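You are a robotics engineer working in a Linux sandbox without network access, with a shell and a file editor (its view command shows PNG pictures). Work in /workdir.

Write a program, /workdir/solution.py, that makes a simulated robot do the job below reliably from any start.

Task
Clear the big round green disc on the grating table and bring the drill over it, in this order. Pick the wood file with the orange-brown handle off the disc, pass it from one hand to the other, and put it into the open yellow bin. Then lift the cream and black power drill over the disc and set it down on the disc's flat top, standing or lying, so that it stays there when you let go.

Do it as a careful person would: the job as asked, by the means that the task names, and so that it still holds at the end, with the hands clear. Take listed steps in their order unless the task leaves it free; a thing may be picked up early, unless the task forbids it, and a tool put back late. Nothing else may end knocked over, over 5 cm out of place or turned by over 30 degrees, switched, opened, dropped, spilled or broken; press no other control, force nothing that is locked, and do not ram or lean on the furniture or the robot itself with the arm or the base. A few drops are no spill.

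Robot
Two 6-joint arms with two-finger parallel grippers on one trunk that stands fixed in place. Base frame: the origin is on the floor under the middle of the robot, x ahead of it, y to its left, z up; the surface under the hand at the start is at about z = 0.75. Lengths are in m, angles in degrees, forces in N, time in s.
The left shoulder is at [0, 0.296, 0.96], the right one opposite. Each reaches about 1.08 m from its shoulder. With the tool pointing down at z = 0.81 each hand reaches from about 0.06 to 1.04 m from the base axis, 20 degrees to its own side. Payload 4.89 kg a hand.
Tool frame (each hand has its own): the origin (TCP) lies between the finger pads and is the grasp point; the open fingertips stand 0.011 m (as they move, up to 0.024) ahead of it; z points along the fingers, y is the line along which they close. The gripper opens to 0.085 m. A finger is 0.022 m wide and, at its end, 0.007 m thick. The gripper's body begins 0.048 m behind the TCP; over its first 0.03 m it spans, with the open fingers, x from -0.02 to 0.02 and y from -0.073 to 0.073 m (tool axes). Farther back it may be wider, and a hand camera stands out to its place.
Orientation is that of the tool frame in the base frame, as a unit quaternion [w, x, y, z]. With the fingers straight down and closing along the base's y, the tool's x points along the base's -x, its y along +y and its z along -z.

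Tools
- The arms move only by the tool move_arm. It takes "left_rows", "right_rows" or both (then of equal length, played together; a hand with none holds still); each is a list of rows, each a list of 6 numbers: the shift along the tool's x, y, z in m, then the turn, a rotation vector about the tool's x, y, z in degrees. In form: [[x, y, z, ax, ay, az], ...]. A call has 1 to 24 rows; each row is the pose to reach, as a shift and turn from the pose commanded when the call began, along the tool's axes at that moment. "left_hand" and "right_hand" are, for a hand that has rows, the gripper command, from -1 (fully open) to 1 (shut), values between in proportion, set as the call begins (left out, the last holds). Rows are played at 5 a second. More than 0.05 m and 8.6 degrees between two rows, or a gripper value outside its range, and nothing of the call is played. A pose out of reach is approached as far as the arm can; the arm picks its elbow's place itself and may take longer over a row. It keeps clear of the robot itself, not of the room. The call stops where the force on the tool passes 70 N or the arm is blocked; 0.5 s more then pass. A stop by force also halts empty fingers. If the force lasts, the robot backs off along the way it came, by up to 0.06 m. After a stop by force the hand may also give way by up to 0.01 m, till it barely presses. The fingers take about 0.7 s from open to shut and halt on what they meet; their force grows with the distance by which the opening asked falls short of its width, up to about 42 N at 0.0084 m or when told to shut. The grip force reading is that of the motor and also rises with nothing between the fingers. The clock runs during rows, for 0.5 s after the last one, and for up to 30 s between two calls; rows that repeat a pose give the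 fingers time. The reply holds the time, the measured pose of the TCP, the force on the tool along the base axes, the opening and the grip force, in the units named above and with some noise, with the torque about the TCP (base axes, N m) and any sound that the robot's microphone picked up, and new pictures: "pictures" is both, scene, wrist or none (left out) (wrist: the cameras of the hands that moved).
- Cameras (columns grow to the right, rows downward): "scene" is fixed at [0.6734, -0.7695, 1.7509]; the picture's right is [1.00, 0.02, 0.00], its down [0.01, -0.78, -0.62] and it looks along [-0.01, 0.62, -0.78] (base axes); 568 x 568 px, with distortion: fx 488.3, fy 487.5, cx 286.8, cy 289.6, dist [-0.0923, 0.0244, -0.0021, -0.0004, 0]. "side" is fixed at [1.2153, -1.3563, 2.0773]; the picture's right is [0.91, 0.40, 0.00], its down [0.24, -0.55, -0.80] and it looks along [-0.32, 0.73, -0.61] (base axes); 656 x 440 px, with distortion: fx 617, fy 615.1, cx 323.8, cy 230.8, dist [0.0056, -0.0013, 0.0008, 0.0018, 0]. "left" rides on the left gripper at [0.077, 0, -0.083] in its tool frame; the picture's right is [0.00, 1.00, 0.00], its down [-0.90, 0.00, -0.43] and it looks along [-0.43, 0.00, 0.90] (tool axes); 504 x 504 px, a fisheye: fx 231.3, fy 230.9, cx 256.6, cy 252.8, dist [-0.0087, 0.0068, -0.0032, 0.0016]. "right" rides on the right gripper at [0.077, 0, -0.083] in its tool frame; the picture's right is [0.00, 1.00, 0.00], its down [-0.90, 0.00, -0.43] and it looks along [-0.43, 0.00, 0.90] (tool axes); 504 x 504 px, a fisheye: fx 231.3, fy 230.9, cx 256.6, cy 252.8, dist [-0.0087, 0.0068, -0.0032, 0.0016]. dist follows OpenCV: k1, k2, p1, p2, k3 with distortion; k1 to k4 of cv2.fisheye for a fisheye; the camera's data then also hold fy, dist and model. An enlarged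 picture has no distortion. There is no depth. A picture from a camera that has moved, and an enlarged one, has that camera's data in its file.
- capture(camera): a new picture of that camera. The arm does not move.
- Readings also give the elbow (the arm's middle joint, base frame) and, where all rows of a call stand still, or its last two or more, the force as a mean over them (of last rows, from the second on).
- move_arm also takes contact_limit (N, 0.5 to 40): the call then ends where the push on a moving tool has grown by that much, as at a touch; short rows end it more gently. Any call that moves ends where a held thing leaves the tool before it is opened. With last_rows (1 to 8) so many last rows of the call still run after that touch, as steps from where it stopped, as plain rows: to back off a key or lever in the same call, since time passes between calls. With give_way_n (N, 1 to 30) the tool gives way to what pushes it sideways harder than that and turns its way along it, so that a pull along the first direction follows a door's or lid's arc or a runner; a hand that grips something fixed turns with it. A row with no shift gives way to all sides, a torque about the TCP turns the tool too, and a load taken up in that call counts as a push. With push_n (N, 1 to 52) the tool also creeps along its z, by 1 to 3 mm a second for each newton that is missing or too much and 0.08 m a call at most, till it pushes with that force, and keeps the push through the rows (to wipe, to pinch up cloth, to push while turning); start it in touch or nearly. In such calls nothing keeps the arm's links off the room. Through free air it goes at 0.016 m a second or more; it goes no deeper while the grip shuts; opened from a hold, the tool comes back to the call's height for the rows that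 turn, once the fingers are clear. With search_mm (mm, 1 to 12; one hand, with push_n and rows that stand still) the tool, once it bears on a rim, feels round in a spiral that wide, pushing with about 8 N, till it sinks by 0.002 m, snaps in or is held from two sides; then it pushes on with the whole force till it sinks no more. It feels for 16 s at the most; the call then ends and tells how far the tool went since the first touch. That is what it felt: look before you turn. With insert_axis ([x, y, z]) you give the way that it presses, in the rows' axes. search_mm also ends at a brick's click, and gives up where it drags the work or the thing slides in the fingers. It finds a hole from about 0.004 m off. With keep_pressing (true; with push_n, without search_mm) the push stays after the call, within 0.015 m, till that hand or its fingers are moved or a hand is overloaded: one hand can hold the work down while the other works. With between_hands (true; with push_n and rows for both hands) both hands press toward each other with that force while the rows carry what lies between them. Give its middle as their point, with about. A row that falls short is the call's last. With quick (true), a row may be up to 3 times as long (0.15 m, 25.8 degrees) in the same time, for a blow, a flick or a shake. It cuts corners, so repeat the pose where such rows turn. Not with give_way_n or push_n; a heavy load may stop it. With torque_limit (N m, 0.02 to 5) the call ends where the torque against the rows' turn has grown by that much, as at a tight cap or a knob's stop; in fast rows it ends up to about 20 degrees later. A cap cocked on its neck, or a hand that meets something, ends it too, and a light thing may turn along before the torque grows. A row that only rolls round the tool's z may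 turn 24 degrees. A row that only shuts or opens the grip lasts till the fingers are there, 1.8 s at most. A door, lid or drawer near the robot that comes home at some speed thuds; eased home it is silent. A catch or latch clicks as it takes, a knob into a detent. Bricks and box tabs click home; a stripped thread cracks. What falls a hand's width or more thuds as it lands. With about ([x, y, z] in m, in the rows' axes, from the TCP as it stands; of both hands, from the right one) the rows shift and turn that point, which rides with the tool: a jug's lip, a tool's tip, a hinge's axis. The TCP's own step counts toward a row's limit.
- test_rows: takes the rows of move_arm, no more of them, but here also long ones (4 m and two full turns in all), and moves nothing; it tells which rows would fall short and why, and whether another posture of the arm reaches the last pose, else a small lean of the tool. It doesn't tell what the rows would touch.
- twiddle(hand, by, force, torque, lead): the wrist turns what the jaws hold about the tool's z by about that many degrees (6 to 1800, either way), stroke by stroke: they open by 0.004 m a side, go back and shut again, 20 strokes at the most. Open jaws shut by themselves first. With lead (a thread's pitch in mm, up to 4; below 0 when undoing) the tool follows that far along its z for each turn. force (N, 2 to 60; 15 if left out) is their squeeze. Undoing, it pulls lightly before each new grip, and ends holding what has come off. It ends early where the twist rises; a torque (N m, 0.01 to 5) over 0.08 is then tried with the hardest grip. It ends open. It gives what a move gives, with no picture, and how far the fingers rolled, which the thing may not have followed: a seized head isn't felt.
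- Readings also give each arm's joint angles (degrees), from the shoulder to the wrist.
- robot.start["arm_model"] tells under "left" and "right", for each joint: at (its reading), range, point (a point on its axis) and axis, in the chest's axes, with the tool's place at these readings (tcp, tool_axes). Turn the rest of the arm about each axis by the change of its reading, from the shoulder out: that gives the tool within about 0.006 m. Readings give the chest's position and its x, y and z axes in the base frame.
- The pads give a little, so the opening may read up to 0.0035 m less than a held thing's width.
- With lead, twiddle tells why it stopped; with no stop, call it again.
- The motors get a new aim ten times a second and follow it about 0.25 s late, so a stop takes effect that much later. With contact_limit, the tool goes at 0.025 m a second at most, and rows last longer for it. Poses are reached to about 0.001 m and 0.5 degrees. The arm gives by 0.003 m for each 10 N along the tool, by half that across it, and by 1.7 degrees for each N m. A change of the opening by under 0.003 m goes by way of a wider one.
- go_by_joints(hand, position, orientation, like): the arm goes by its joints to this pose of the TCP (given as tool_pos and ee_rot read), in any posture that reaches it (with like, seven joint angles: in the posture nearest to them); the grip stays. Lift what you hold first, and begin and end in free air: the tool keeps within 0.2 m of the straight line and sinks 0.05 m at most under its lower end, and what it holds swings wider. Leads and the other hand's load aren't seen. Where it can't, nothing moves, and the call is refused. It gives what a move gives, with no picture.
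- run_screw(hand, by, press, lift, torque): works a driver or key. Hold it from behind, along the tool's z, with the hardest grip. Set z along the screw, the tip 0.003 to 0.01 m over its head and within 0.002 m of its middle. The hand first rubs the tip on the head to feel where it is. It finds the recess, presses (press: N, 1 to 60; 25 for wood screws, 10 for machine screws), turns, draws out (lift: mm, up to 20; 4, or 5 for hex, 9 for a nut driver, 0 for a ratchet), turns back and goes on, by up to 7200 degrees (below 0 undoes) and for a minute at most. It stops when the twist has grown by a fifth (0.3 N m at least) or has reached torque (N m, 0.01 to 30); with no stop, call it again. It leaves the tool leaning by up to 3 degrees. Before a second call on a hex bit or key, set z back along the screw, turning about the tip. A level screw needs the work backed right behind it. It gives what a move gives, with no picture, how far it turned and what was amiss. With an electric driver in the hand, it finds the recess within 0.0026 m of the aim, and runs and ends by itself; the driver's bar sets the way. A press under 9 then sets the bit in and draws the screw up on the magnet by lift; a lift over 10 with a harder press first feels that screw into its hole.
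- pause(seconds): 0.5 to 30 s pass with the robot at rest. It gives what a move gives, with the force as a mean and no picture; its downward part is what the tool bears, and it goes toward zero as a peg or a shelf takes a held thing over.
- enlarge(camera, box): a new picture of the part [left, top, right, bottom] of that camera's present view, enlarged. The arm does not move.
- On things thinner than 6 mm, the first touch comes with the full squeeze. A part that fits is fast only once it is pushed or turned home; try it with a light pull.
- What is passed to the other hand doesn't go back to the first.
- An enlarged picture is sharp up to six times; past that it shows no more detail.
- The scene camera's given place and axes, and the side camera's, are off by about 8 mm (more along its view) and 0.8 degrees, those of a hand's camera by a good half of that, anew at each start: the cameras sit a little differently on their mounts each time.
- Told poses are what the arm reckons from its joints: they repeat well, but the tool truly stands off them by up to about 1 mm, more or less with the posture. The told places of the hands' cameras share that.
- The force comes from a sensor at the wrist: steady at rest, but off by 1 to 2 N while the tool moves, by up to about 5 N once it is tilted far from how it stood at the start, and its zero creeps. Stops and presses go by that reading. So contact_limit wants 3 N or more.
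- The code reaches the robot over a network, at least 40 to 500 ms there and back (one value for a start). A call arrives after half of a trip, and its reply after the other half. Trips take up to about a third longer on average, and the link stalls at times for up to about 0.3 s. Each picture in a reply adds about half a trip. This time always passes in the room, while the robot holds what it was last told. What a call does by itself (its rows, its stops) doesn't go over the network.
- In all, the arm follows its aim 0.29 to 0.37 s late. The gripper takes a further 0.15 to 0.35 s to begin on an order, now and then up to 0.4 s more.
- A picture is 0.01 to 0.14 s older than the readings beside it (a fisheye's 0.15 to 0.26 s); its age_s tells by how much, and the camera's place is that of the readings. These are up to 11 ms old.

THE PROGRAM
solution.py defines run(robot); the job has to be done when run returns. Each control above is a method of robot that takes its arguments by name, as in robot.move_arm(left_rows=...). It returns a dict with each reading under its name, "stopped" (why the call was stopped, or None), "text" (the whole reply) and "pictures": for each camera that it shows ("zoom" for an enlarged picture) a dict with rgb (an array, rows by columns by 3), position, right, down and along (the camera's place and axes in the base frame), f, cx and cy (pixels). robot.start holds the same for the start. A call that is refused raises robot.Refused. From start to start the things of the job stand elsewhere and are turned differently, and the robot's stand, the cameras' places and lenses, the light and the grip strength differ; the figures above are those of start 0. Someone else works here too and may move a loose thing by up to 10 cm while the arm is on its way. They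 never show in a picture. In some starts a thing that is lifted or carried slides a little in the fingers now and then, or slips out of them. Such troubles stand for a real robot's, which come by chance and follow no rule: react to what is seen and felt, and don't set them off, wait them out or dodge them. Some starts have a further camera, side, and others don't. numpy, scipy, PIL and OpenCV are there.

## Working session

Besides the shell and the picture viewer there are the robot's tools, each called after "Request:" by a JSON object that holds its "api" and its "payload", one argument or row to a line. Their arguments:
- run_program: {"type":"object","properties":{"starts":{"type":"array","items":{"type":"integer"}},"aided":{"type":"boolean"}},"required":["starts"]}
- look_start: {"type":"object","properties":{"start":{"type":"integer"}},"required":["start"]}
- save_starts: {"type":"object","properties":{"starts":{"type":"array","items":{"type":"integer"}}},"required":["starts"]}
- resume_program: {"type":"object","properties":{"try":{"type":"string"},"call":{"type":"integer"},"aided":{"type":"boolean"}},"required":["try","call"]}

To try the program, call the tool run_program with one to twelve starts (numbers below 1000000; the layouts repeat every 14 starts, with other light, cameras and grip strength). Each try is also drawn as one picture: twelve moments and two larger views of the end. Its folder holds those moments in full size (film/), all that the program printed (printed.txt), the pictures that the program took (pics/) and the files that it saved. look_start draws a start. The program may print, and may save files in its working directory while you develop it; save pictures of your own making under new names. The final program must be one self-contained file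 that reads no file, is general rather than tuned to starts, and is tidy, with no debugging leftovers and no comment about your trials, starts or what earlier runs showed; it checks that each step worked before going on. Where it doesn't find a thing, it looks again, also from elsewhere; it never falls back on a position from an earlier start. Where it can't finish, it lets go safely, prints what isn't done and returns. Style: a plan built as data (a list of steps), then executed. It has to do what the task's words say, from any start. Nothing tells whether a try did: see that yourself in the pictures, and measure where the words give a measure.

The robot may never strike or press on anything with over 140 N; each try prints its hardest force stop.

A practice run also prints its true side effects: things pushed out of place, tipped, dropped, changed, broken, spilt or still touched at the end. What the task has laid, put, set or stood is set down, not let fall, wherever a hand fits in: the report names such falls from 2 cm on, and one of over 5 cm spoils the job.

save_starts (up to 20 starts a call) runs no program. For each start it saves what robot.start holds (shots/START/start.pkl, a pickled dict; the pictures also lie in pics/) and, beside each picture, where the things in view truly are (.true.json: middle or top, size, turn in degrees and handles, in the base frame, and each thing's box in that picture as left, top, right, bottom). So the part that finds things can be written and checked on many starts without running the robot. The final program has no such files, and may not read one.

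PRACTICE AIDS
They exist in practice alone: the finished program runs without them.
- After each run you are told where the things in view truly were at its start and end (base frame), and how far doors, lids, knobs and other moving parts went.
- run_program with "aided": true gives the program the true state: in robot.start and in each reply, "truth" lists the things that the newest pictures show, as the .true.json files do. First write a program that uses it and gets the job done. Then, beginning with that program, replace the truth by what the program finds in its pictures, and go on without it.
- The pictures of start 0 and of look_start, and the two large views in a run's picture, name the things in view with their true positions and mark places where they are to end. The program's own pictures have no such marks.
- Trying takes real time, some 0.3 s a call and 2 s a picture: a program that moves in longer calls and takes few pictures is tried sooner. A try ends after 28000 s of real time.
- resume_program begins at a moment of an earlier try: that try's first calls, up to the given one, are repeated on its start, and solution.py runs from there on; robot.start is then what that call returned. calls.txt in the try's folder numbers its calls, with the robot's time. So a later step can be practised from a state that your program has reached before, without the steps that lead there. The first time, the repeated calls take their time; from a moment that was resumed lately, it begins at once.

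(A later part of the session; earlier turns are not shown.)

```bash
cd /workdir; cat dev/parts/p8_job.py
```

```text
# ---------------------------------------------------------------- picking up and setting down

def close_in(rig, hand, thing, grip, opening, standoffs):
    """Bring the open hand near a grip (given in the thing's frame), looking again at each standoff."""
    rig.reach(hand, backed(rig.lying[thing] @ grip, standoffs[0]), margin=0.04)
    recheck(rig, thing, rig.look(hand, thing))
    rig.grip(hand, opening)
    for standoff in standoffs[1:]:
        touched = rig.move(hand, backed(rig.lying[thing] @ grip, standoff), touch=8)
        if touched or not (too_near(rig, hand, thing) or still_there(rig, thing, rig.look(hand, thing))):
            abandon(rig, hand, thing, opening)
    return rig.lying[thing] @ grip


def abandon(rig, hand, thing, opening):
    rig.draw_back(hand, opening, 0.08)
    if thing in rig.lying:
        rig.missing.add(thing)
    raise Setback(f"the {hand} hand missed the {thing.name}")


def distrust(rig, kind):
    """What a kind of grip loses in merit by having missed more than once."""
    return 20 * rig.vain_grips[kind] * (rig.vain_grips[kind] - 1)


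def set_down(rig, hand, poses, hover):
    """Take the load to the first of these poses that has a way to it, lower it until the surface
    bears it, let go and draw back."""
    thing = rig.held[hand].thing
    goals = (pose @ inverse(rig.held[hand].hold) for pose in islice(poses, 25))
    goal = first((goal for goal in goals if rig.has_way(hand, raised(goal, hover))), f"set the {thing.name} down")
    surface = surface_under(rig, thing.middle(goal @ rig.held[hand].hold))
    rig.reach(hand, raised(goal, hover))
    hanging = rig.upward_force(hand)
    if not rig.move(hand, raised(goal, -0.02), touch=12 if thing is DRILL else 4):
        raise Setback(f"there is nothing under the {thing.name}")
    if thing is DRILL:
        straighten(rig, hand)
        for _ in range(8):
            borne = DRILL_WEIGHT - (rig.upward_force(hand) - hanging)
            if abs(borne) < 3.5:
                break
            rig.move(hand, raised(rig.pose(hand), -0.0003 * borne))
    load = rig.held.pop(hand)
    rig.lying[thing] = thing.levelled(rig.pose(hand) @ load.hold, surface)
    rig.fallen.discard(thing)
    rig.draw_back(hand, min(load.width + 0.03, WIDE), 0.10)
    recheck(rig, thing, rig.look(hand, thing))


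def tipping(tool, edge, axis, angle):
    """Tool poses that tip a held thing about an edge that it stands on."""
    return [raised(about(edge, turn(axis, angle * part)) @ tool, 0.004) for part in np.linspace(0, 1, 8)]


def straighten(rig, hand):
    """If the drill has swung in the fingers, tip it level about the edge that it stands on."""
    if other(hand) in rig.held:
        return
    measure_from_side(rig, hand)
    pose = rig.where(DRILL)
    axis, angle = DRILL.levelling(pose)
    for share in (1, 0.7, 0.4) if angle > 4 else ():
        keys = tipping(rig.pose(hand), DRILL.lowest(pose), axis, angle * share)
        if rig.rate(hand, keys, rig.rider(hand, load=None), 0.005) > NEVER:
            rig.move(hand, *keys, speed=0.3)
            rig.move(hand, raised(rig.pose(hand), -0.02), touch=12)
            return


def is_firm_ground(rig, spot):
    """Whether a spot is well away from the disc's rim and the table's edges."""
    offset = (spot - rig.disc)[:2]
    return np.linalg.norm(offset) < 0.11 or (0.37 < np.linalg.norm(offset) < 0.75 and offset[0] > -0.2)


def places(rig, hand, load, pose, spots, yaws):
    """(merit, pose) for setting a load, which is now at this pose, down with its middle over some spot."""
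    thing, rider = load.thing, rig.rider(hand, load.width, load)
    spots = [spot for spot in spots if is_firm_ground(rig, spot)]
    for roll in (0, -35, 35) if thing is FILE else (0,):
        level = thing.levelled(pose @ turn(X, roll), 0)
        fingers = placed(level @ inverse(load.hold), hand_spheres(load.width))
        level = raised(level, np.clip((fingers[:, 3] - fingers[:, 2]).max(), 0, 0.012))
        middle = thing.middle(level) * (1, 1, 0)
        for spot, yaw in product(spots, yaws):
            place = shift(*spot[:2], surface_under(rig, spot)) @ turn(UP, yaw) @ shift(*-middle) @ level
            tool = place @ inverse(load.hold)
            poses = [raised(tool, 0.06), raised(tool, 0.008), backed(tool, 0.1)]
            merit = rig.rate(hand, poses, rider, 0.002, ignore=thing)
            if merit > NEVER and (thing is FILE or rig.arms[hand].ease([pose @ inverse(load.hold), tool]) > 0):
                yield merit - 0.05 * abs(yaw) - 0.2 * abs(roll), place


def round_about(point, radii):
    return [point, *(point + carry(turn(UP, heading), X * radius)
                     for radius, heading in product(radii, range(0, 360, 45)))]


def put_aside(rig, hand):
    """Set a load down where it is easily gripped again: on the disc, or round the drill's first place."""
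    load, base = rig.held[hand], rig.arms[hand].base
    spots = round_about(rig.disc, (0.07,)) + round_about(rig.first_places[DRILL], (0.1, 0.18, 0.26))

    def handiness(place):
        room = room_for_square_grip(rig, hand, place) if load.thing is FILE else 0
        return 3 * room - 60 * np.linalg.norm(load.thing.middle(place) - base)

    options = places(rig, hand, load, rig.where(load.thing), spots, range(-180, 180, 30))
    set_down(rig, hand, ranked((merit + handiness(place), place) for merit, place in options), 0.05)


def first_or_regrip(rig, hand, options, purpose):
    """The best of the options. If there is none, the load is put aside to be gripped anew."""
    choices = ranked(options)
    if not choices:
        put_aside(rig, hand)
    return first(choices, purpose)


# ---------------------------------------------------------------- the file

# The way into the bin: the file's slope, how far it is held back, and its height over the floor.
BIN_WAY = ((10, 0.03, 0.28), (10, 0.03, 0.17), (20, 0.035, 0.10), (20, 0.003, 0.06), (18, 0, 0.003), (4, 0, 0.002))

# Where a lying file can be gripped: how far from its butt, the opening to come with, how far the
# fingertips have to get past its axis, and the merit.
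Spot = namedtuple("Spot", "along opening bite merit")
GIVER_SPOTS = [Spot(0.05, 0.055, 0.004, 0), Spot(0.025, 0.048, 0.004, -25)]
TAKER_SPOTS = [Spot(0.136, 0.036, 0.004, 35), Spot(0.06, 0.05, 0.004, 40), Spot(0.185, 0.036, 0.003, 25),
               Spot(0.025, 0.048, 0.004, 20), Spot(0.112, 0.03, 0.002, 5), Spot(0.228, 0.03, 0.001, 0)]

# The taker's grips at the root of the blade, with their merits: on its flats, or on its edges.
BLADE_GRIPS = [(merit, BLADE @ turn(X, roll) @ downward(0.016, 0, 0) @ turn(Y, -5) @ shift(0, 0, -0.008))
               for merit, roll in ((0, 90), (0, -90), (-20, 0), (-20, 180))]


def chord(hold):
    """In the tool frame: the middle of the held file, x along it away from the camera, z to the wrist."""
    ends = carry(hold, [(0, 0, 0), FILE_TIP])
    along = ends[1] - ends[0]
    return frame(ends.mean(0), x=-UP, z=-along * np.sign(along[0])) @ turn(X + UP, 180)


def bin_ways(rig, load):
    """Tool poses that take the held file slantwise down onto either diagonal of the bin's floor."""
    to_tool = inverse(chord(load.hold))
    outline = carry(to_tool @ load.hold, FILE.corners)
    _, tip = finger_state(load.width)
    low_points = np.vstack([carry(load.hold, FILE.corners),
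                            block((-0.011, -load.width / 2 - 0.007, tip), (0.011, load.width / 2 + 0.007, tip))])
    for side in (1, -1):
        headings = [turn(UP, 90 + side * yaw) for yaw in np.arange(20, 40, 0.25)]
        heading = min(headings, key=lambda each: (np.ptp(carry(each, outline), axis=0)[:2] - BIN_INSIDE).max())
        laid = carry(heading, outline) * (1, 1, 0)
        centred = rig.lying[BIN] @ shift(*-(laid.min(0) + laid.max(0)) / 2) @ heading
        keys = []
        for slope, back, height in BIN_WAY:
            tool = centred @ shift(-back, 0, 0) @ turn(Y, slope) @ turn(X, 0.7 * side * slope) @ to_tool
            keys.append(raised(tool, TABLE + BIN_FLOOR + height - carry(tool, low_points)[:, 2].min()))
        yield keys


def free_bin_ways(rig, load):
    """(merit, way) for the taker with this load."""
    rider = rig.rider(rig.taker, load.width, load)
    return [(rig.rate(rig.taker, thread(keys), rider, -0.004, ignore=FILE), keys) for keys in bin_ways(rig, load)]


def bin_sweeps(rig):
    """For each way into the bin that is within reach, the spheres that the taker and the file pass through."""
    load = rig.held.get(rig.taker)
    if load is None or load.thing is not FILE:
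        load = Load(FILE, inverse(BLADE_GRIPS[0][1]), 0.005)
    rider = rig.rider(rig.taker, load.width, load)
    return [placed(path, rider) for path in map(thread, bin_ways(rig, load)) if rig.arms[rig.taker].ease(path) > 4]


def within_bin(rig, points, height):
    x, y, z = carry(inverse(rig.lying[BIN]) @ rig.lying[FILE], points).T
    return np.all((abs(x) < BIN_INSIDE[0] / 2 + 0.008) & (abs(y) < BIN_INSIDE[1] / 2 + 0.008) & (z < height))


def file_in_bin(rig):
    """Whether the file has been passed, and both its middle and its lower end are in the bin."""
    if not rig.passed or FILE not in rig.lying:
        return False
    foot = (0.04 if rig.lying[FILE][2, 0] > 0 else 0.2, 0, 0)
    return within_bin(rig, [FILE.mass_centre, foot], BIN_RIM - 0.02)


def file_sticks_out(rig):
    return file_in_bin(rig) and not within_bin(rig, [(0.02, 0, 0), (0.22, 0, 0)], BIN_RIM)


def grips_at(rig, hand, spot, pose, pitches=range(-40, 41, 10), rolls=range(-30, 31, 10)):
    """(merit, grip in the file's frame) for getting the fingertips past the lying file at this spot."""
    square = about(FILE.middle(pose), turn(*FILE.levelling(pose)).T)
    level = inverse(square) @ pose
    point = carry(level, (spot.along, 0, 0) if spot.along < FERRULE else carry(BLADE, (spot.along - FERRULE, 0, 0)))
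    rider, (_, tip) = rig.rider(hand, spot.opening, None), finger_state(spot.opening)
    for facing, pitch, roll in product((1, -1), pitches, rolls):
        tool = square @ frame(point, x=level[:3, 0] * facing, z=-UP) @ turn(X, roll) @ turn(Y, pitch)
        shallowest = backed(tool, tip - spot.bite + 0.006 * math.tan(math.radians(abs(pitch))))
        merit = rig.rate(hand, sweep(shallowest, backed(tool, 0.11)), rider, 0.001, ignore=FILE)
        if merit > NEVER:
            merit += facing * (3 if hand == rig.giver else -8) - 0.4 * abs(pitch) - 0.5 * abs(roll)
            yield merit, inverse(pose) @ backed(tool, 0.011)


def room_for_square_grip(rig, hand, pose):
    spot = GIVER_SPOTS[0] if hand == rig.giver else TAKER_SPOTS[0]
    return max((merit for merit, _ in grips_at(rig, hand, spot, pose, [0], [0])), default=-20)


def file_grips(rig):
    """(merit, (hand, spot, grip)). Once the file has been passed, the taker is preferred, above all
    with a grip that lets it go straight on to the bin. No other grip takes the file out of the bin."""
    for hand, spot in [*product([rig.giver], GIVER_SPOTS), *product([rig.taker] * rig.passed, TAKER_SPOTS)]:
        for merit, grip in grips_at(rig, hand, spot, rig.lying[FILE]):
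            direct = spot == TAKER_SPOTS[0] and ranked(free_bin_ways(rig, Load(FILE, inverse(grip), 0.005))) != []
            if direct or not file_in_bin(rig):
                yield merit + spot.merit + 30 * direct - distrust(rig, spot), (hand, spot, grip)


def grip_sweeps(rig):
    """For the best grips on the lying file, were the drill not there, the spheres that the arm passes through."""
    bare = copy.copy(rig)
    bare.lying = {thing: pose for thing, pose in rig.lying.items() if thing is not DRILL}
    sweeps = []
    for hand, spot, grip in ranked(file_grips(bare))[:20] if FILE in rig.lying else ():
        tool = rig.lying[FILE] @ grip
        sweeps.append(rig.swept(hand, sweep(tool, backed(tool, 0.11)), rig.rider(hand, spot.opening, None), ARM_ROOM))
    return sweeps


def pick_file(rig):
    """Go down round the file until the fingertips touch what it lies on, and leave them room to shut."""
    if not exists(file_grips(rig)) and grip_sweeps(rig):
        shift_drill(rig)
    hand, spot, grip = first(ranked(file_grips(rig)), "grip the file")
    rig.vain_grips[spot] += 1
    tool = close_in(rig, hand, FILE, grip, spot.opening, (0.09, 0.03))
    touched = rig.move(hand, backed(tool, -0.009), touch=5)
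    rig.move(hand, backed(rig.pose(hand), 0.0256 - finger_state(spot.opening)[1]) if touched else tool)
    if not (still_there(rig, FILE, rig.look(hand, FILE)) and gap(rig.pose(hand), rig.lying[FILE] @ grip)[0] < 0.016
            and rig.seize(hand, FILE, 0.036)):
        abandon(rig, hand, FILE, spot.opening)
    rig.move(hand, backed(rig.pose(hand), 0.06))
    if spot.along > FERRULE:
        measure_blade_hold(rig, hand, [own_view(rig, hand)])


def measure_blade_hold(rig, hand, views):
    """The pads turn the blade onto its flats or its edges; the views tell which way up."""
    load = rig.held[hand] = rig.held[hand]._replace(width=rig.opening(hand))
    blade = load.hold @ BLADE
    root, along = blade[:3, 3] * (1, 0, 1), blade[:3, 0] * (1, 0, 1)
    normal = Y if load.width < 0.011 else np.cross(along, Y)
    normals = sorted((normal, -normal), key=lambda each: -each @ blade[:3, 2])
    measure_hold(rig, hand, views, [frame(root, along, each) @ inverse(BLADE) for each in normals])


def taker_grips(rig, tool, load):
    """(merit, grip) for the taker while the giver is at this pose."""
    partner, rider = rig.body(rig.giver, tool, load=False), rig.rider(rig.taker, 0.04)
    links = rig.arms[rig.giver].links(tool)
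    for merit, grip in BLADE_GRIPS:
        taking = tool @ load.hold @ grip
        if taking[2, 2] < -0.2:
            mine = rig.arms[rig.taker].links(taking)
            apart = (sphere_distance(mine[:, :3], links) - mine[:, 3]).min()
            yield (merit + 200 * min(apart, 0.12)
                   + rig.rate(rig.taker, [taking, backed(taking, 0.12)], rider, 0.012, partner)), grip


def pass_file(rig):
    """The giver holds the file out over the disc, and the taker takes it by the blade."""
    giver, taker = rig.giver, rig.taker
    load, rider = rig.held[giver], rig.rider(giver)
    towards = unit((rig.arms[taker].base - rig.disc) * (1, 1, 0))
    options = []
    for lead, yaw, roll in product((0.12, 0.18), range(0, 360, 15), (-45, -30, 30, 45)):
        tool = shift(*rig.disc + lead * towards + 0.14 * UP) @ turn(UP, yaw) @ turn(X, roll) @ inverse(chord(load.hold))
        merit = rig.rate(giver, [tool, backed(tool, 0.1)], rider, 0.04)
        if merit > NEVER:
            merit -= 60 * lead + 0.02 * gap(rig.pose(giver), tool)[1]
            options += [(merit + extra, (tool, grip)) for extra, grip in taker_grips(rig, tool, load)]
    tool, grip = first_or_regrip(rig, giver, options, "pass the file")
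    rig.reach(giver, tool)
    rig.grip(taker, WIDE)
    rig.reach(taker, backed(rig.where(FILE) @ grip, 0.12))
    measure_hold(rig, giver, [own_view(rig, giver), rig.look(taker, FILE)])
    grip = first(ranked(taker_grips(rig, rig.pose(giver), rig.held[giver])), "take the file as it is held")
    rig.grip(taker, 0.04)
    rig.reach(taker, backed(rig.where(FILE) @ grip, 0.06), margin=0.025)
    if rig.move(taker, rig.where(FILE) @ grip, touch=6) or not rig.seize(taker, FILE, 0.022):
        abandon(rig, taker, FILE, 0.04)
    rig.grip(giver, 0.06)
    rig.passed = True
    rig.move(giver, backed(rig.pose(giver), 0.1))
    measure_blade_hold(rig, taker, [own_view(rig, taker), rig.look(giver, FILE)])


def bin_file(rig):
    """Go down into the bin by stages, looking at each; lay the file on its floor and see that it lies there."""
    hand = rig.taker

    def way():
        return first_or_regrip(rig, hand, free_bin_ways(rig, rig.held[hand]), "bring the file into the bin")

    def look_at_bin():
        view = own_view(rig, hand)
        recheck(rig, BIN, view.behind(placed(rig.where(FILE), FILE.spheres + (0, 0, 0, 0.004)),
                                      placed(rig.pose(hand), hand_outline(rig.opening(hand)))))
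        return view

    rig.reach(hand, way()[0])
    held = refine(FILE, [look_at_bin()], rig.where(FILE), BUT_ROLL, rig.pose(hand), firmness=5)
    if held.agreement < RECOGNISED or FILE.moved(held.pose, rig.where(FILE)) > 0.009 or rig.file_caught:
        measure_from_side(rig, hand)
    rig.reach(hand, way()[1])
    look_at_bin()
    keys = way()
    rig.file_caught = rig.move(hand, *keys[2:], touch=4) and rig.pose(hand)[2, 3] > keys[-1][2, 3] + 0.018
    if rig.file_caught:
        rig.move(hand, *[key for key in keys[:1:-1] if key[2, 3] > rig.pose(hand)[2, 3]], keys[1])
        raise Setback("the file met something on its way into the bin")
    inside = own_view(rig, hand)
    if colour_maps(inside.rgb)[YELLOW, :int(inside.centre[1])].mean() < 0.3:
        rig.move(hand, *keys[:0:-1])
        rig.missing.add(BIN)
        raise Setback("the bin is not round the file")
    load = rig.held.pop(hand)
    rig.lying[FILE] = FILE.levelled(rig.pose(hand) @ load.hold, TABLE + BIN_FLOOR)
    rig.draw_back(hand, load.width + 0.019, 0.08)
    rig.move(hand, raised(rig.pose(hand), 0.12))
    rig.grip(hand, WIDE)
    for thing in (BIN, FILE):
        recheck(rig, thing, rig.look(hand, thing))


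# ---------------------------------------------------------------- the drill

def is_tipped(pose):
    return pose[2, 0] < -0.5


def drill_grips(pose):
    """(merit, grip in the drill's frame): on its handle if it lies on its side, else on its barrel."""
    if abs(pose[2, 1]) > 0.7:
        for facing, pitch, roll in product((1, -1), range(-45, 46, 15), range(-30, 31, 15)):
            grip = frame((-0.004, 0, 0.108), x=facing * UP, z=-Y * np.sign(pose[2, 1]))
            yield -0.3 * abs(pitch) - 0.6 * abs(roll), backed(grip @ turn(X, roll) @ turn(Y, pitch), 0.003)
    else:
        for tilt, facing in product(range(-45, 50, 5), (1, -1)):
            sine, cosine = math.sin(math.radians(tilt)), math.cos(math.radians(tilt))
            fingertips = (0.0215 + 0.011 * cosine, 0, 0.1905 - 0.011 * abs(sine))
            yield (5 * facing - 0.3 * abs(tilt - (-10 if is_tipped(pose) else 25)),
                   backed(frame(fingertips, -facing * X, (-sine, 0, -cosine)), 0.0194))


def grip_kind(hand, grip):
    return hand, *np.round(2 * grip[:3, 0])


def lift_off(pose, tool):
    """Tool poses that take the drill just off the ground. If it is tipped, it is stood up first."""
    keys = tipping(tool, carry(pose, DRILL_TOE), *tilt_between(pose[:3, 2], UP)) if is_tipped(pose) else [tool]
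    return [*keys, raised(keys[-1], 0.025)]


def drill_plans(rig, pose, destinations, hands):
    """Each (hand, grip) by which the drill can be taken from this pose to a destination, the best first."""
    options = []
    for hand, (merit, grip) in product(hands, drill_grips(pose)):
        rider = rig.rider(hand, WIDE, None)
        if (DRILL.distance(inverse(grip), rider[:, :3]) - rider[:, 3]).min() > 0.006:
            keys = [backed(pose @ grip, 0.1), *lift_off(pose, pose @ grip)]
            merit += rig.rate(hand, keys, rider, 0.002, ignore=DRILL) + 10 * (hand == rig.giver)
            options.append((merit - distrust(rig, grip_kind(hand, grip)), (hand, grip, keys[-1] @ inverse(grip))))
    return ((hand, grip) for hand, grip, lifted in ranked(options)
            if exists(destinations(rig, hand, Load(DRILL, inverse(grip), 0.058), lifted)))


def nearest_places(rig, hand, load, pose, point, radii):
    options = places(rig, hand, load, pose, round_about(point, radii), range(-90, 91, 15))
    return ranked((merit - 100 * np.linalg.norm((DRILL.middle(place) - point)[:2]), place) for merit, place in options)


def disc_places(rig, hand, load, pose):
    return nearest_places(rig, hand, load, pose, rig.disc, (0.05, 0.1))


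def move_drill(rig, destinations, hover):
    """Pick the drill up, unless it is held, and set it down at the best of its destinations."""
    if not rig.holder(DRILL):
        free = [hand for hand in HANDS if hand not in rig.held]
        hand, grip = first(drill_plans(rig, rig.lying[DRILL], destinations, free), "move the drill")
        rig.vain_grips[grip_kind(hand, grip)] += 1
        rig.grip(hand, WIDE)
        tool = close_in(rig, hand, DRILL, grip, WIDE, (0.10, 0.035, 0))
        if gap(rig.pose(hand), tool)[0] > 0.012 or not rig.seize(hand, DRILL, 0.066):
            abandon(rig, hand, DRILL, WIDE)
        rig.move(hand, *lift_off(rig.where(DRILL), rig.pose(hand)), speed=0.2)
    hand = rig.holder(DRILL)
    set_down(rig, hand, destinations(rig, hand, rig.held[hand], rig.where(DRILL)), hover)


def room_beside(drill, sweeps):
    """The clearance between the drill at this pose and the freest of some sweeps."""
    return max(((DRILL.distance(drill, each[..., :3]) - each[..., 3]).min() for each in sweeps), default=np.inf)


def bin_is_open(rig):
    return file_in_bin(rig) or (DRILL in rig.lying and room_beside(rig.lying[DRILL], bin_sweeps(rig)) > 0.015)


def shift_drill(rig):
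    """Move the drill to a place nearby where it is much less in the way of bin and file, and from
    where it can go to the disc. Once it is in the hand, the least crowded place will do."""
    needs = [] if file_in_bin(rig) else [(0.035, bin_sweeps(rig)), (0.02, grip_sweeps(rig))]
    later = copy.copy(rig)
    later.held = {}

    def crowding(place):
        return max([0, *(room - room_beside(place, sweeps) for room, sweeps in needs)])

    def handy_places(rig, hand, load, pose):
        allowed = np.inf if hand in rig.held else crowding(pose) / 4
        options = nearest_places(rig, hand, load, pose, DRILL.middle(pose), (0.04, 0.08, 0.14, 0.22))
        return (place for place in sorted(options, key=crowding)
                if crowding(place) <= allowed and exists(drill_plans(later, place, disc_places, [rig.giver])))

    move_drill(rig, handy_places, 0.025)


def drill_to_disc(rig):
    if DRILL in rig.lying and not exists(drill_plans(rig, rig.lying[DRILL], disc_places, HANDS)):
        shift_drill(rig)
    move_drill(rig, disc_places, 0.055)


def drill_on_disc(rig):
    return (DRILL in rig.lying and DRILL not in rig.fallen and not is_tipped(rig.lying[DRILL])
            and np.linalg.norm((DRILL.middle(rig.lying[DRILL]) - rig.disc)[:2]) < 0.15)


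# ---------------------------------------------------------------- the plan

def withdraw(rig):
    for hand in HANDS:
        rig.park(hand)


# A step is tried until it is done or has had so many setbacks. Only a needed one then ends the job.
Step = namedtuple("Step", "name action done patience needed", defaults=(14, True))

PLAN = [
    Step("find the disc", find_disc, lambda rig: rig.disc is not None),
    Step("check the cameras", check_cameras, lambda rig: set(rig.colour_gains) == {*HANDS, *rig.fixed_cameras}),
    Step("find the bin, the file and the drill", find_missing, lambda rig: not rig.missing),
    Step("make room over the bin", shift_drill, bin_is_open),
    Step("pick up the file", pick_file, lambda rig: rig.holder(FILE) or file_in_bin(rig)),
    Step("pass the file", pass_file, lambda rig: rig.passed and rig.holder(FILE) != rig.giver),
    Step("put the file into the bin", bin_file, file_in_bin),
    Step("take the file up again if it sticks out", pick_file, lambda rig: not file_sticks_out(rig), 2, False),
    Step("set the drill on the disc", drill_to_disc, drill_on_disc),
    Step("take the hands away", withdraw, lambda rig: all(map(rig.is_parked, HANDS))),
]


def give_up(rig, step):
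    for hand in HANDS:
        try:
            if hand in rig.held:
                put_aside(rig, hand)
            rig.park(hand)
        except Setback as setback:
            print(f"While letting go: {setback}")
    print("Not done:", "; ".join(each.name for each in PLAN[PLAN.index(step):] if each.needed))


def run(robot):
    rig, setbacks = Rig(robot), Counter()

    def due(step):
        return not step.done(rig) and (step.needed or setbacks[step] < step.patience)

    while step := next(filter(due, PLAN), None):
        if setbacks[step] == step.patience:
            return give_up(rig, step)
        try:
            step.action(rig)
            if not step.done(rig):
                raise Setback("it has not turned out as it should")
        except Setback as setback:
            print(f"Setback in '{step.name}': {setback}")
            setbacks[step] += 1
    print("Done: the file is in the bin and the drill is on the disc.")
```

View /workdir/runs/032_start232/film.png

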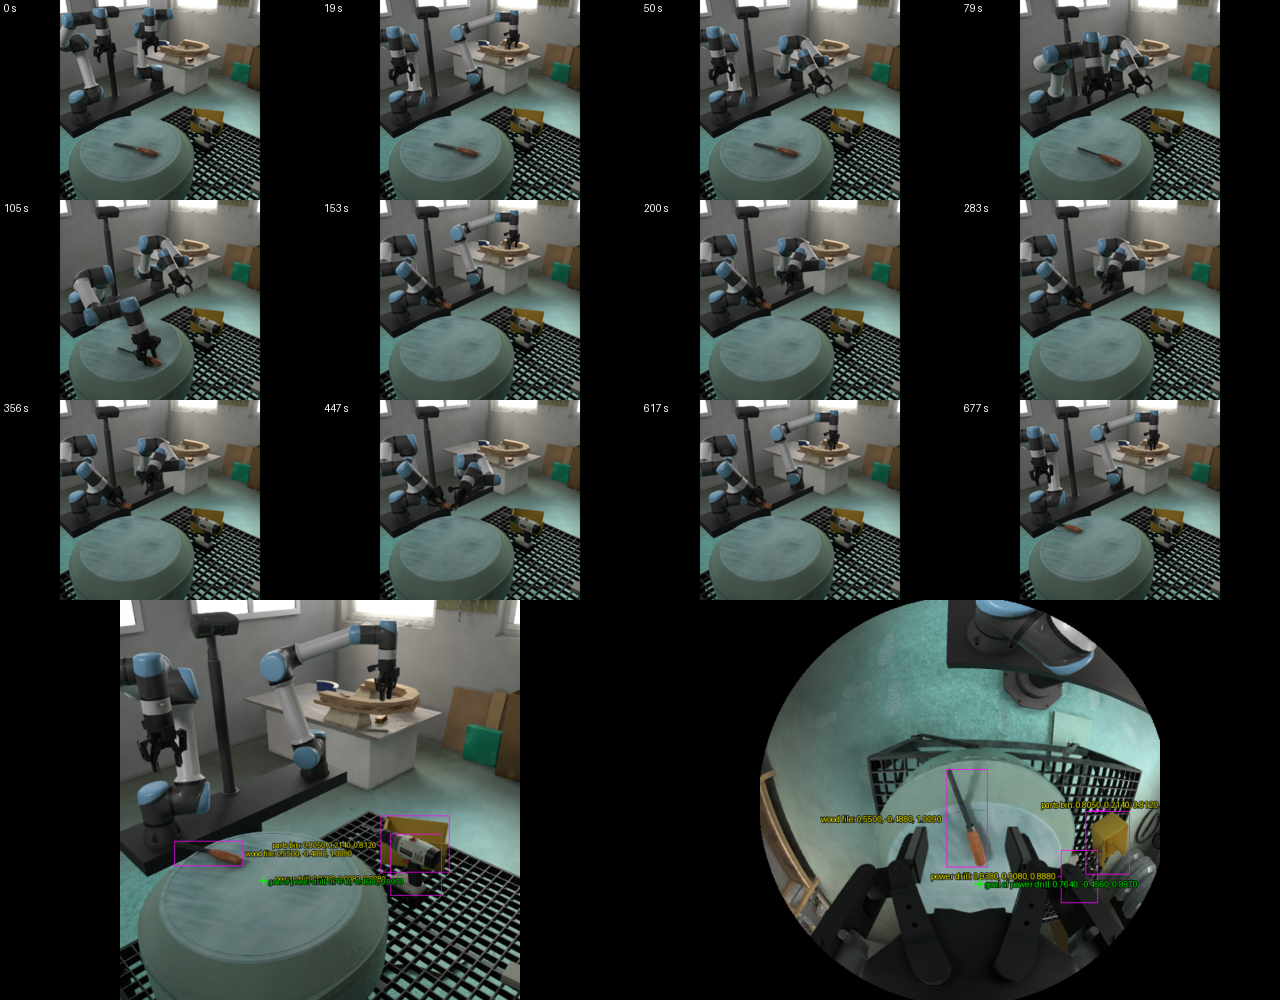

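```bash
cd /workdir; ls runs/032_start232/pics | grep png | head -60; cat dev/rp.py | head -120
```

```text
000_left.png
000_right.png
000_scene.png
000_side.png
001_scene.png
002_side.png
004_right.png
007_right.png
009_right.png
013_scene.png
014_side.png
015_scene.png
016_side.png
017_right.png
018_left.png
021_left.png
022_scene.png
023_side.png
024_right.png
025_left.png
028_left.png
031_left.png
032_scene.png
033_side.png
034_right.png
035_left.png
038_right.png
040_right.png
044_right.png
050_right.png
053_right.png
057_right.png
061_right.png
065_right.png
072_right.png
073_left.png
090_right.png
091_left.png
108_right.png
109_left.png
124_right.png
126_left.png
141_right.png
142_left.png
158_right.png
159_left.png
174_right.png
175_left.png
189_right.png
190_left.png
205_right.png
206_left.png
221_right.png
222_left.png
236_right.png
237_left.png
251_right.png
252_left.png
267_right.png
268_left.png
import glob,json,sys,pickle,io,os
OFFLINE=True
for f in sorted(glob.glob('/workdir/dev/parts/p[0-9]*.py')): exec(compile(open(f).read(),f,'exec'))
exec(compile(open('/workdir/dev/trailer.py').read(),'trailer','exec'))
class End(BaseException): pass
class Dead:
    class Refused(Exception): pass
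    def __getattr__(s,n): raise End()
VIEWS={}
_look=Rig.look
def _lk(s,camera,*a,**k):
    v=_look(s,camera,*a,**k); v.tools={h:s.pose(h) for h in HANDS}; v.held=dict(s.held); v.lying=dict(s.lying); v.camera=camera; VIEWS[_S['n']]=v; return v
Rig.look=_lk
def replay(run_dir,n=9999,quiet=True):
    """replay the first n calls; returns the rig as it stands when call n+1 is asked for"""
    global _log
    _log=io.StringIO() if quiet else sys.stdout; old=sys.stdout; sys.stdout=_log; _S['n']=0; VIEWS.clear()
    try: _run(_Proxy(Dead(),_load('/workdir/runs/%s/rec.pkl'%run_dir,n)))
    except End: pass
    finally: sys.stdout=old
    _log=sys.stdout
    return _S['rig']
pr=builtins.print
def mont(ims,nc,out='/workdir/dev/m1.png'):
    ims=list(ims)
    while len(ims)%nc: ims.append(ims[0]*0)
    cv2.imwrite(out,np.vstack([np.hstack(ims[i:i+nc]) for i in range(0,len(ims),nc)]))
def raw(v,size=400): return cv2.resize(np.clip(v.rgb,0,255).astype(np.uint8)[:,:,::-1],(size,size),interpolation=cv2.INTER_AREA)
def show(v,thing,P,margin=0.02,size=400):
    w=Window(v,thing,P,margin,size); im=np.clip(w.rgb,0,255).astype(np.uint8)[:,:,::-1].copy(); d=w.draw(P)
    im[~w.seen]=im[~w.seen]//2+np.array([40,0,40],np.uint8)
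    e=cv2.morphologyEx(d,cv2.MORPH_GRADIENT,np.ones((2,2)))>0; im[e]=(0,255,0); return im
def showmap(v,thing,P,margin=0.02,size=400):
    w=Window(v,thing,P,margin,size); m=w.maps
    im=np.full((size,size,3),110.0)
    for c,col in ((BLACK,(0,0,0)),(CREAM,(255,255,255)),(YELLOW,(0,255,255)),(WARM,(0,0,255))): im+=(np.array(col)-im)*m[c][...,None]
    return im.astype(np.uint8)
```

```bash
cd /workdir; python3 - <<'E'
import cv2,numpy as np
d='runs/032_start232/pics/'
ims=[cv2.imread(d+n+'.png') for n in ['057_right','065_right','072_right','073_left','090_right','091_left']]
ims=[cv2.resize(i,(504,504)) for i in ims]
cv2.imwrite('dev/m1.png',np.vstack([np.hstack(ims[:3]),np.hstack(ims[3:])]))
E
ls runs/032_start232/film
```

```text
00_0s.png
01_19s.png
02_50s.png
03_79s.png
04_105s.png
05_153s.png
06_200s.png
07_283s.png
08_356s.png
09_447s.png
10_617s.png
11_677s.png
```

View /workdir/dev/m1.png

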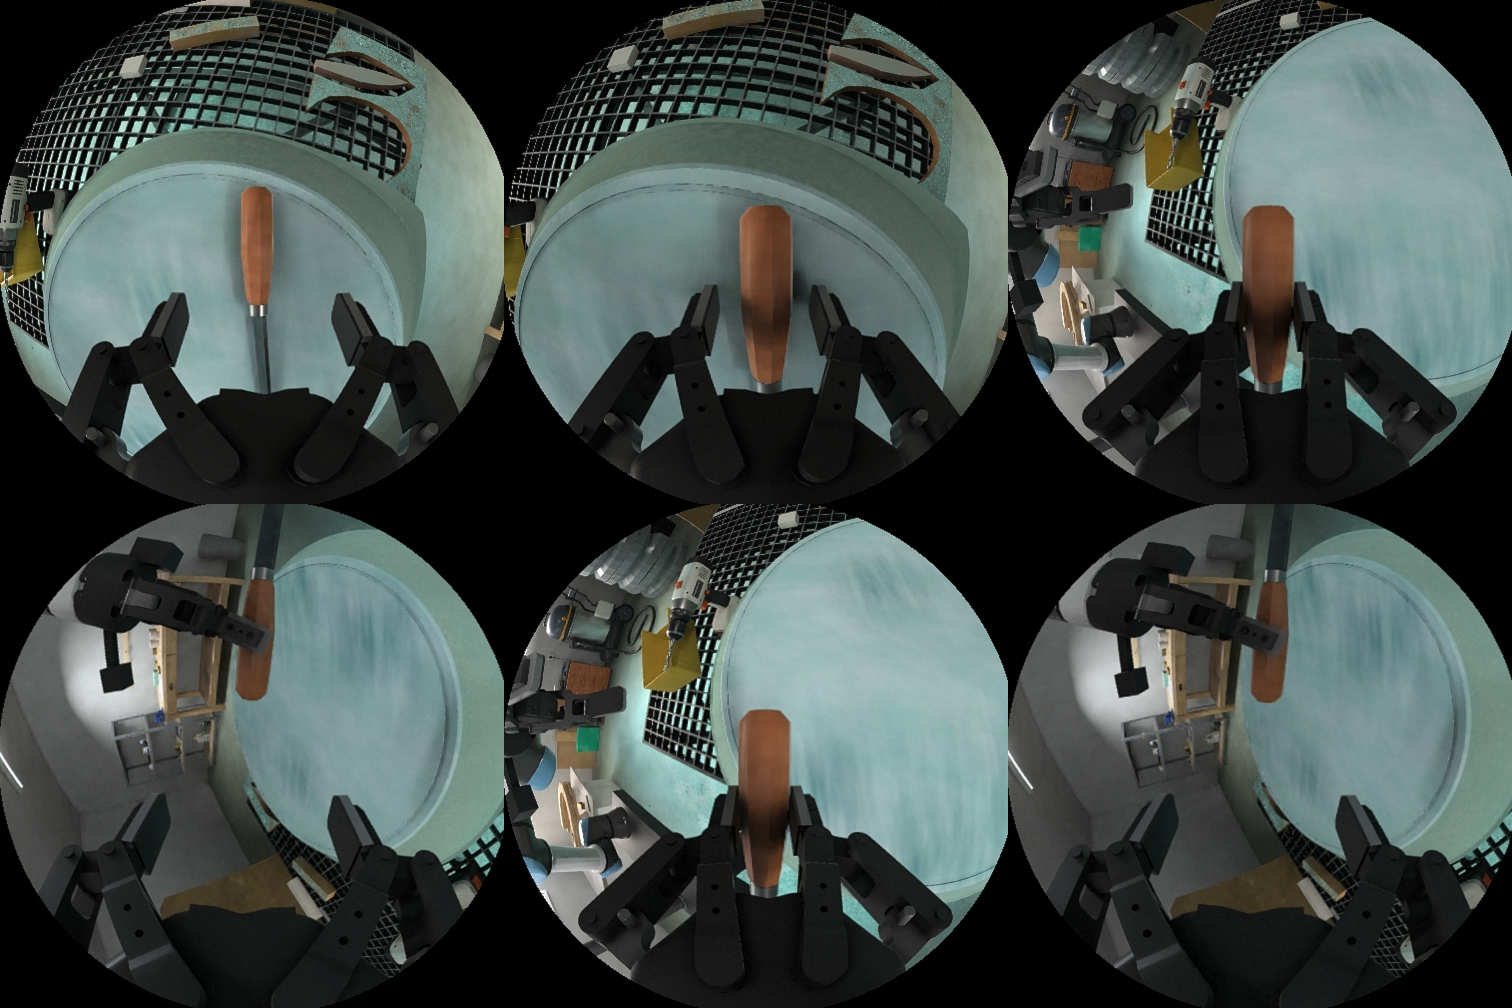

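```bash
cd /workdir; wc -l dev/parts/*; cat dev/parts/p7*.py
```

```text
   17 dev/parts/p0_head.py
  138 dev/parts/p1_geometry.py
   99 dev/parts/p2_arm.py
  125 dev/parts/p3_view.py
  133 dev/parts/p4_things.py
  192 dev/parts/p5_find.py
  309 dev/parts/p6_rig.py
  242 dev/parts/p7_look.py
  501 dev/parts/p8_job.py
 1756 total
# ---------------------------------------------------------------- looking round

CAMERA = np.array([0.077, 0, -0.083])
LOOKOUTS = [("right", downward(0.62, -0.4, 1.32)), ("left", downward(0.62, 0.2, 1.27)),
            ("left", downward(0.8, 0.3, 1.2)), ("right", downward(0.75, -0.1, 1.25)),
            ("left", downward(0.45, 0.0, 1.25)), ("right", downward(0.45, -0.7, 1.25))]


def glances(rig, thing=None):
    """Views that take no move."""
    return [rig.look(camera, thing) for camera in (*rig.fixed_cameras, *HANDS) if camera not in rig.held]


def lookouts(rig, thing=None):
    """Views of the workplace from one place above it after another."""
    for hand, pose in LOOKOUTS:
        if hand not in rig.held and rig.rate(hand, [pose], rig.rider(hand), 0.05) > NEVER and rig.has_way(hand, pose):
            rig.reach(hand, pose)
            yield rig.look(hand, thing)


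def viewpoints(rig, hand, points, distances, thing=None, aim=0):
    """(merit, direction, tool pose) of the ways in which a hand's camera can look at some points.
    With aim 0 they lie ahead of the camera, beside the fingers. A loaded hand looks past its load."""
    target, rider = points.mean(0), rig.rider(hand)
    directions = [(0, 0), *product((20, 40, 60), range(0, 360, 30))]
    for (tilt, heading), distance, skew in product(directions, distances, (-33, 33) if hand in rig.held else (0,)):
        way = carry(turn(UP, heading) @ turn(Y, tilt), -UP)
        eye = target - way * distance
        pose = frame(eye, x=rig.arms[hand].base - target, z=way) @ turn(X, skew) @ turn(Y, aim) @ shift(*-CAMERA)
        merit = rig.rate(hand, [pose], rider, 0.045)
        if merit > NEVER:
            lines = np.linspace(eye, points, 50)[:-2]
            covered = np.min(rig.distances(lines, rig.busy_partner(hand), thing), (0, 1)) < 0.004
            yield merit - 40 * covered.mean() - 30 * distance - 10 * gap(rig.pose(hand), pose)[0], way, pose


def inspect(rig, thing, pose, liking, hands=HANDS):
    """A view of the thing's place from a direction that `liking` rates well, in a list that stays
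    empty if no hand can get there."""
    points = carry(pose, thing.middles)
    options = ranked((merit + liking(way) - 15 * (hand in rig.held), (hand, viewpoint))
                     for hand in hands if rig.holder(DRILL) != hand
                     for merit, way, viewpoint in viewpoints(rig, hand, points, (0.33, 0.42, 0.55), thing))
    for hand, viewpoint in options[:25]:
        if rig.has_way(hand, viewpoint):
            rig.reach(hand, viewpoint)
            return [rig.look(hand, thing)]
    return []


def find_disc(rig):
    votes = 0
    for view in chain((rig.look(camera) for camera in rig.fixed_cameras), lookouts(rig)):
        votes = votes + disc_votes(view)
        middle = GROUND.reshape(-1, 2)[votes.argmax()]
        rival = votes[np.linalg.norm(GROUND - middle, axis=2) > 0.1].max()
        if view.fisheye and votes.max() > max(0.4, 1.3 * rival):
            rig.disc = np.append(middle, DISC_TOP)
            rig.giver, rig.taker = sorted(HANDS, key=lambda hand: np.linalg.norm(rig.arms[hand].base - rig.disc))
            return
    raise Setback("the disc is not to be seen")


def check_hand_camera(rig, hand):
    """Find how a hand's camera sits and how it shows colours, with the fingertips before the disc."""
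    rig.grip(hand, WIDE)
    spot = rig.disc + 0.04 * unit((rig.arms[hand].base - rig.disc) * (1, 1, 0))
    poses = ranked((merit - 15 * way[2], pose)
                   for merit, way, pose in viewpoints(rig, hand, spot[None], [0.27], aim=39))
    brightest, estimates = np.asarray(rig.robot.start["pictures"][hand]["rgb"], np.float32), [np.zeros(3)]
    gains = np.ones(3)
    for pose in poses[:4]:
        rig.reach(hand, pose)
        view = rig.look(hand)
        gains = colour_gains(view, rig.disc)
        view.rgb = brightest = np.maximum(brightest, view.rgb)
        offset = camera_offset(view, rig.pose(hand), rig.opening(hand))
        if offset is not None:
            estimates.append(offset)
            if np.linalg.norm(estimates[-1] - estimates[-2]) < 0.0012:
                break
    rig.park(hand)
    rig.camera_offsets[hand], rig.colour_gains[hand] = estimates[-1], gains


def check_cameras(rig):
    for camera in (*HANDS, *rig.fixed_cameras):
        if camera in HANDS and camera not in rig.colour_gains:
            check_hand_camera(rig, camera)
        elif camera not in rig.colour_gains:
            rig.colour_gains[camera] = colour_gains(rig.look(camera), rig.disc)


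def surface_under(rig, point):
    return DISC_TOP if np.linalg.norm((point - rig.disc)[:2]) < 0.28 else TABLE


def likely(rig, thing, views, near, rests):
    """Plausible matches for a thing in any of these views, the best and the nearest to a hint first."""
    def merit(match):
        distance = 0 if near is None else np.linalg.norm((thing.middle(match.pose) - near)[:2])
        return match.agreement * math.sqrt(match.shown) - 0.3 * max(distance - 0.2, 0)
    return ranked((merit(match), match) for view in views for match in search(thing, view, rig.disc, rests)
                  if match.agreement > 0.5 and match.shown > 0.25)


def guesses(rig, thing):
    """Poses at which the thing may be: where it was last known, then what the cameras suggest."""
    near = rig.disc if thing is FILE else None
    if thing in rig.lying:
        near = thing.middle(rig.lying[thing])
        yield thing.rested(rig.lying[thing], surface_under(rig, near))
    for views in chain([glances(rig, thing)], ([view] for view in lookouts(rig, thing))):
        yield from (match.pose for match in likely(rig, thing, views, near, thing.rests)[:3])


def find(rig, thing):
    """Go and look at one guess after another until the thing is plainly seen."""
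    disturbed = thing is not BIN and thing in rig.lying
    rests = thing.rests + FILE_LEANS if disturbed and thing is FILE else thing.rests
    visited = []
    for guess in guesses(rig, thing):
        spot = thing.middle(guess)
        if any(np.linalg.norm(spot - earlier) < 0.06 for earlier in visited):
            continue
        visited.append(spot)
        tried = [unit(spot - eye) for target, eye in rig.vain_looks if np.linalg.norm(spot - target) < 0.1]
        views = rig.sightings[thing] = inspect(
            rig, thing, guess, lambda way: -40 * abs(way[2] + 0.93) - 40 * sum(way @ each > 0.93 for each in tried))
        matches = likely(rig, thing, views, spot, rests)
        if matches and (disturbed or thing is DRILL or np.linalg.norm(thing.middle(matches[0].pose) - spot) > 0.1):
            matches = from_two_sides(rig, thing, matches[:5])
        if matches and matches[0].agreement > RECOGNISED and matches[0].shown > 0.5:
            rig.lying[thing] = matches[0].pose
            if thing is FILE and carry(rig.lying[FILE], FILE.middles)[:, 2].max() < TABLE + 0.03:
                check_direction(rig, views)
            rig.first_places.setdefault(thing, thing.middle(matches[0].pose))
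            rig.missing.remove(thing)
            rig.vain_looks.clear()
            return
        rig.vain_looks += [(spot, view.position) for view in views[:1]]
    raise Setback(f"the {thing.name} is not to be seen")


def from_two_sides(rig, thing, matches):
    """Check matches from another side as well, which also tells whether the thing leans on something."""
    pose, views = matches[0].pose, rig.sightings[thing]
    before, across = unit(thing.middle(pose) - views[0].position), unit(np.cross(UP, pose[:3, 0]))
    views += inspect(rig, thing, pose,
                     lambda way: 30 * abs(way @ across) - 20 * way[2] - 2 * abs(tilt_between(way, before)[1] - 40))
    if len(views) < 2:
        return []
    options = []
    for match in matches:
        level = thing.levelled(match.pose, surface_under(rig, thing.middle(match.pose)))
        options.append((0.08, refine(thing, views, level)))
        if thing is not BIN:
            options.append((0, refine_leaning(thing, views, match.pose, 0.06)))
    most = max(1, *(match.evidence for _, match in options))
    return ranked((bonus + match.agreement + 0.5 * match.evidence / most, match) for bonus, match in options
                  if thing.lowest(match.pose)[2] > TABLE - 0.04)


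def check_direction(rig, views):
    """On the grating the blade hardly shows, but the enlarged handle's taper tells which way it points."""
    pose = rig.lying[FILE]
    turned = about(HANDLE.middle(pose), turn(UP, 180)) @ pose
    close = rig.enlarge(views[-1], HANDLE.middle(pose))
    as_found, as_turned = (refine(HANDLE, [close], each, ANY_LEVEL, reach=0.02) for each in (pose, turned))
    if as_turned.shown > 0.7 and as_turned.evidence > 1.005 * as_found.evidence:
        rig.lying[FILE] = refine(FILE, views, turned).pose


def find_missing(rig):
    for hand in HANDS:
        if hand not in rig.held:
            rig.grip(hand, WIDE)
    for thing in (BIN, DRILL, FILE):
        if thing in rig.missing:
            find(rig, thing)


def too_near(rig, hand, thing):
    """Whether a hand's camera is so near a thing that it sees too little of it."""
    return thing.distance(rig.where(thing), carry(rig.pose(hand), [CAMERA]))[0] < 0.058


def still_there(rig, thing, view):
    """Take the thing's pose afresh from a view, if it is about where it was."""
    pose = rig.lying[thing]
    if thing.levelling(pose)[1] < 5:
        match, leeway = refine(thing, [view], pose, firmness=3 * (thing is FILE)), 0.035
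    else:
        rig.sightings[thing].append(view)
        match, leeway = refine_leaning(thing, rig.sightings[thing], pose, 0.04), 0.07
    if match.agreement < STILL_THERE[thing] or thing.moved(match.pose, pose) > leeway:
        return False
    rig.lying[thing] = match.pose
    return True


def recheck(rig, thing, view):
    if not still_there(rig, thing, view):
        rig.missing.add(thing)
        raise Setback(f"the {thing.name} is not where it was")


def measure_hold(rig, hand, views, holds=None):
    """Fit to the views how the load sits in the hand. `holds` are the guesses, the likeliest first."""
    load, tool = rig.held[hand], rig.pose(hand)
    from_side = any(view.camera != hand for view in views)

    def fitted(guesses):
        matches = (refine(load.thing, views, tool @ hold, IN_JAWS, tool, firmness=2 if from_side else 6)
                   for hold in guesses)
        return ranked((match.agreement - 0.015 * order, match) for order, match in enumerate(matches))[0]

    match = fitted(holds or [load.hold])
    if match.agreement < RECOGNISED and from_side:
        swung = fitted(turn(Y, swing) @ inverse(tool) @ match.pose for swing in (0, -25, 25, -50, 50, -75, 75))
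        match = swung if swung.agreement > match.agreement + 0.05 else match
    if match.agreement > 0.5:
        rig.held[hand] = load._replace(hold=inverse(tool) @ match.pose)


def own_view(rig, hand):
    """The hand's view of its load. A handle that reaches out under the camera is in front of the fingers."""
    load = rig.held[hand]
    return rig.look(hand, load.thing, fingers_hide=load.thing is DRILL or load.hold[0, 3] < 0.09)


def measure_from_side(rig, hand):
    """Let the other hand look at the load from the side, where a swing shows best."""
    thing, across = rig.held[hand].thing, rig.pose(hand)[:3, 1]
    views = inspect(rig, thing, rig.where(thing), lambda way: 50 * abs(way @ across), [other(hand)])
    if thing is FILE or not too_near(rig, hand, thing):
        views.insert(0, own_view(rig, hand))
    if views:
        measure_hold(rig, hand, views)
```

```bash
cd /workdir; python3 - <<'E'
import cv2,numpy as np
d='runs/032_start232/pics/'
ims=[cv2.imread(d+n+'.png') for n in ['032_scene','038_right','040_right','044_right','050_right','053_right']]
ims=[cv2.resize(i,(504,504)) for i in ims]
cv2.imwrite('dev/m1.png',np.vstack([np.hstack(ims[:3]),np.hstack(ims[3:])]))
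E
cat runs/032_start232/pics/044_right.json
```

```text
{"position": [0.8146, -0.4985, 1.1198], "right": [-0.3642, 0.9313, -0.0017], "down": [0.7581, 0.2975, 0.5804], "along": [0.541, 0.2101, -0.8144], "f": 231.3, "cx": 256.6, "cy": 252.8, "fy": 230.9, "dist": [-0.0087, 0.0068, -0.0032, 0.0016], "model": "fisheye", "age_s": 0.215}
```

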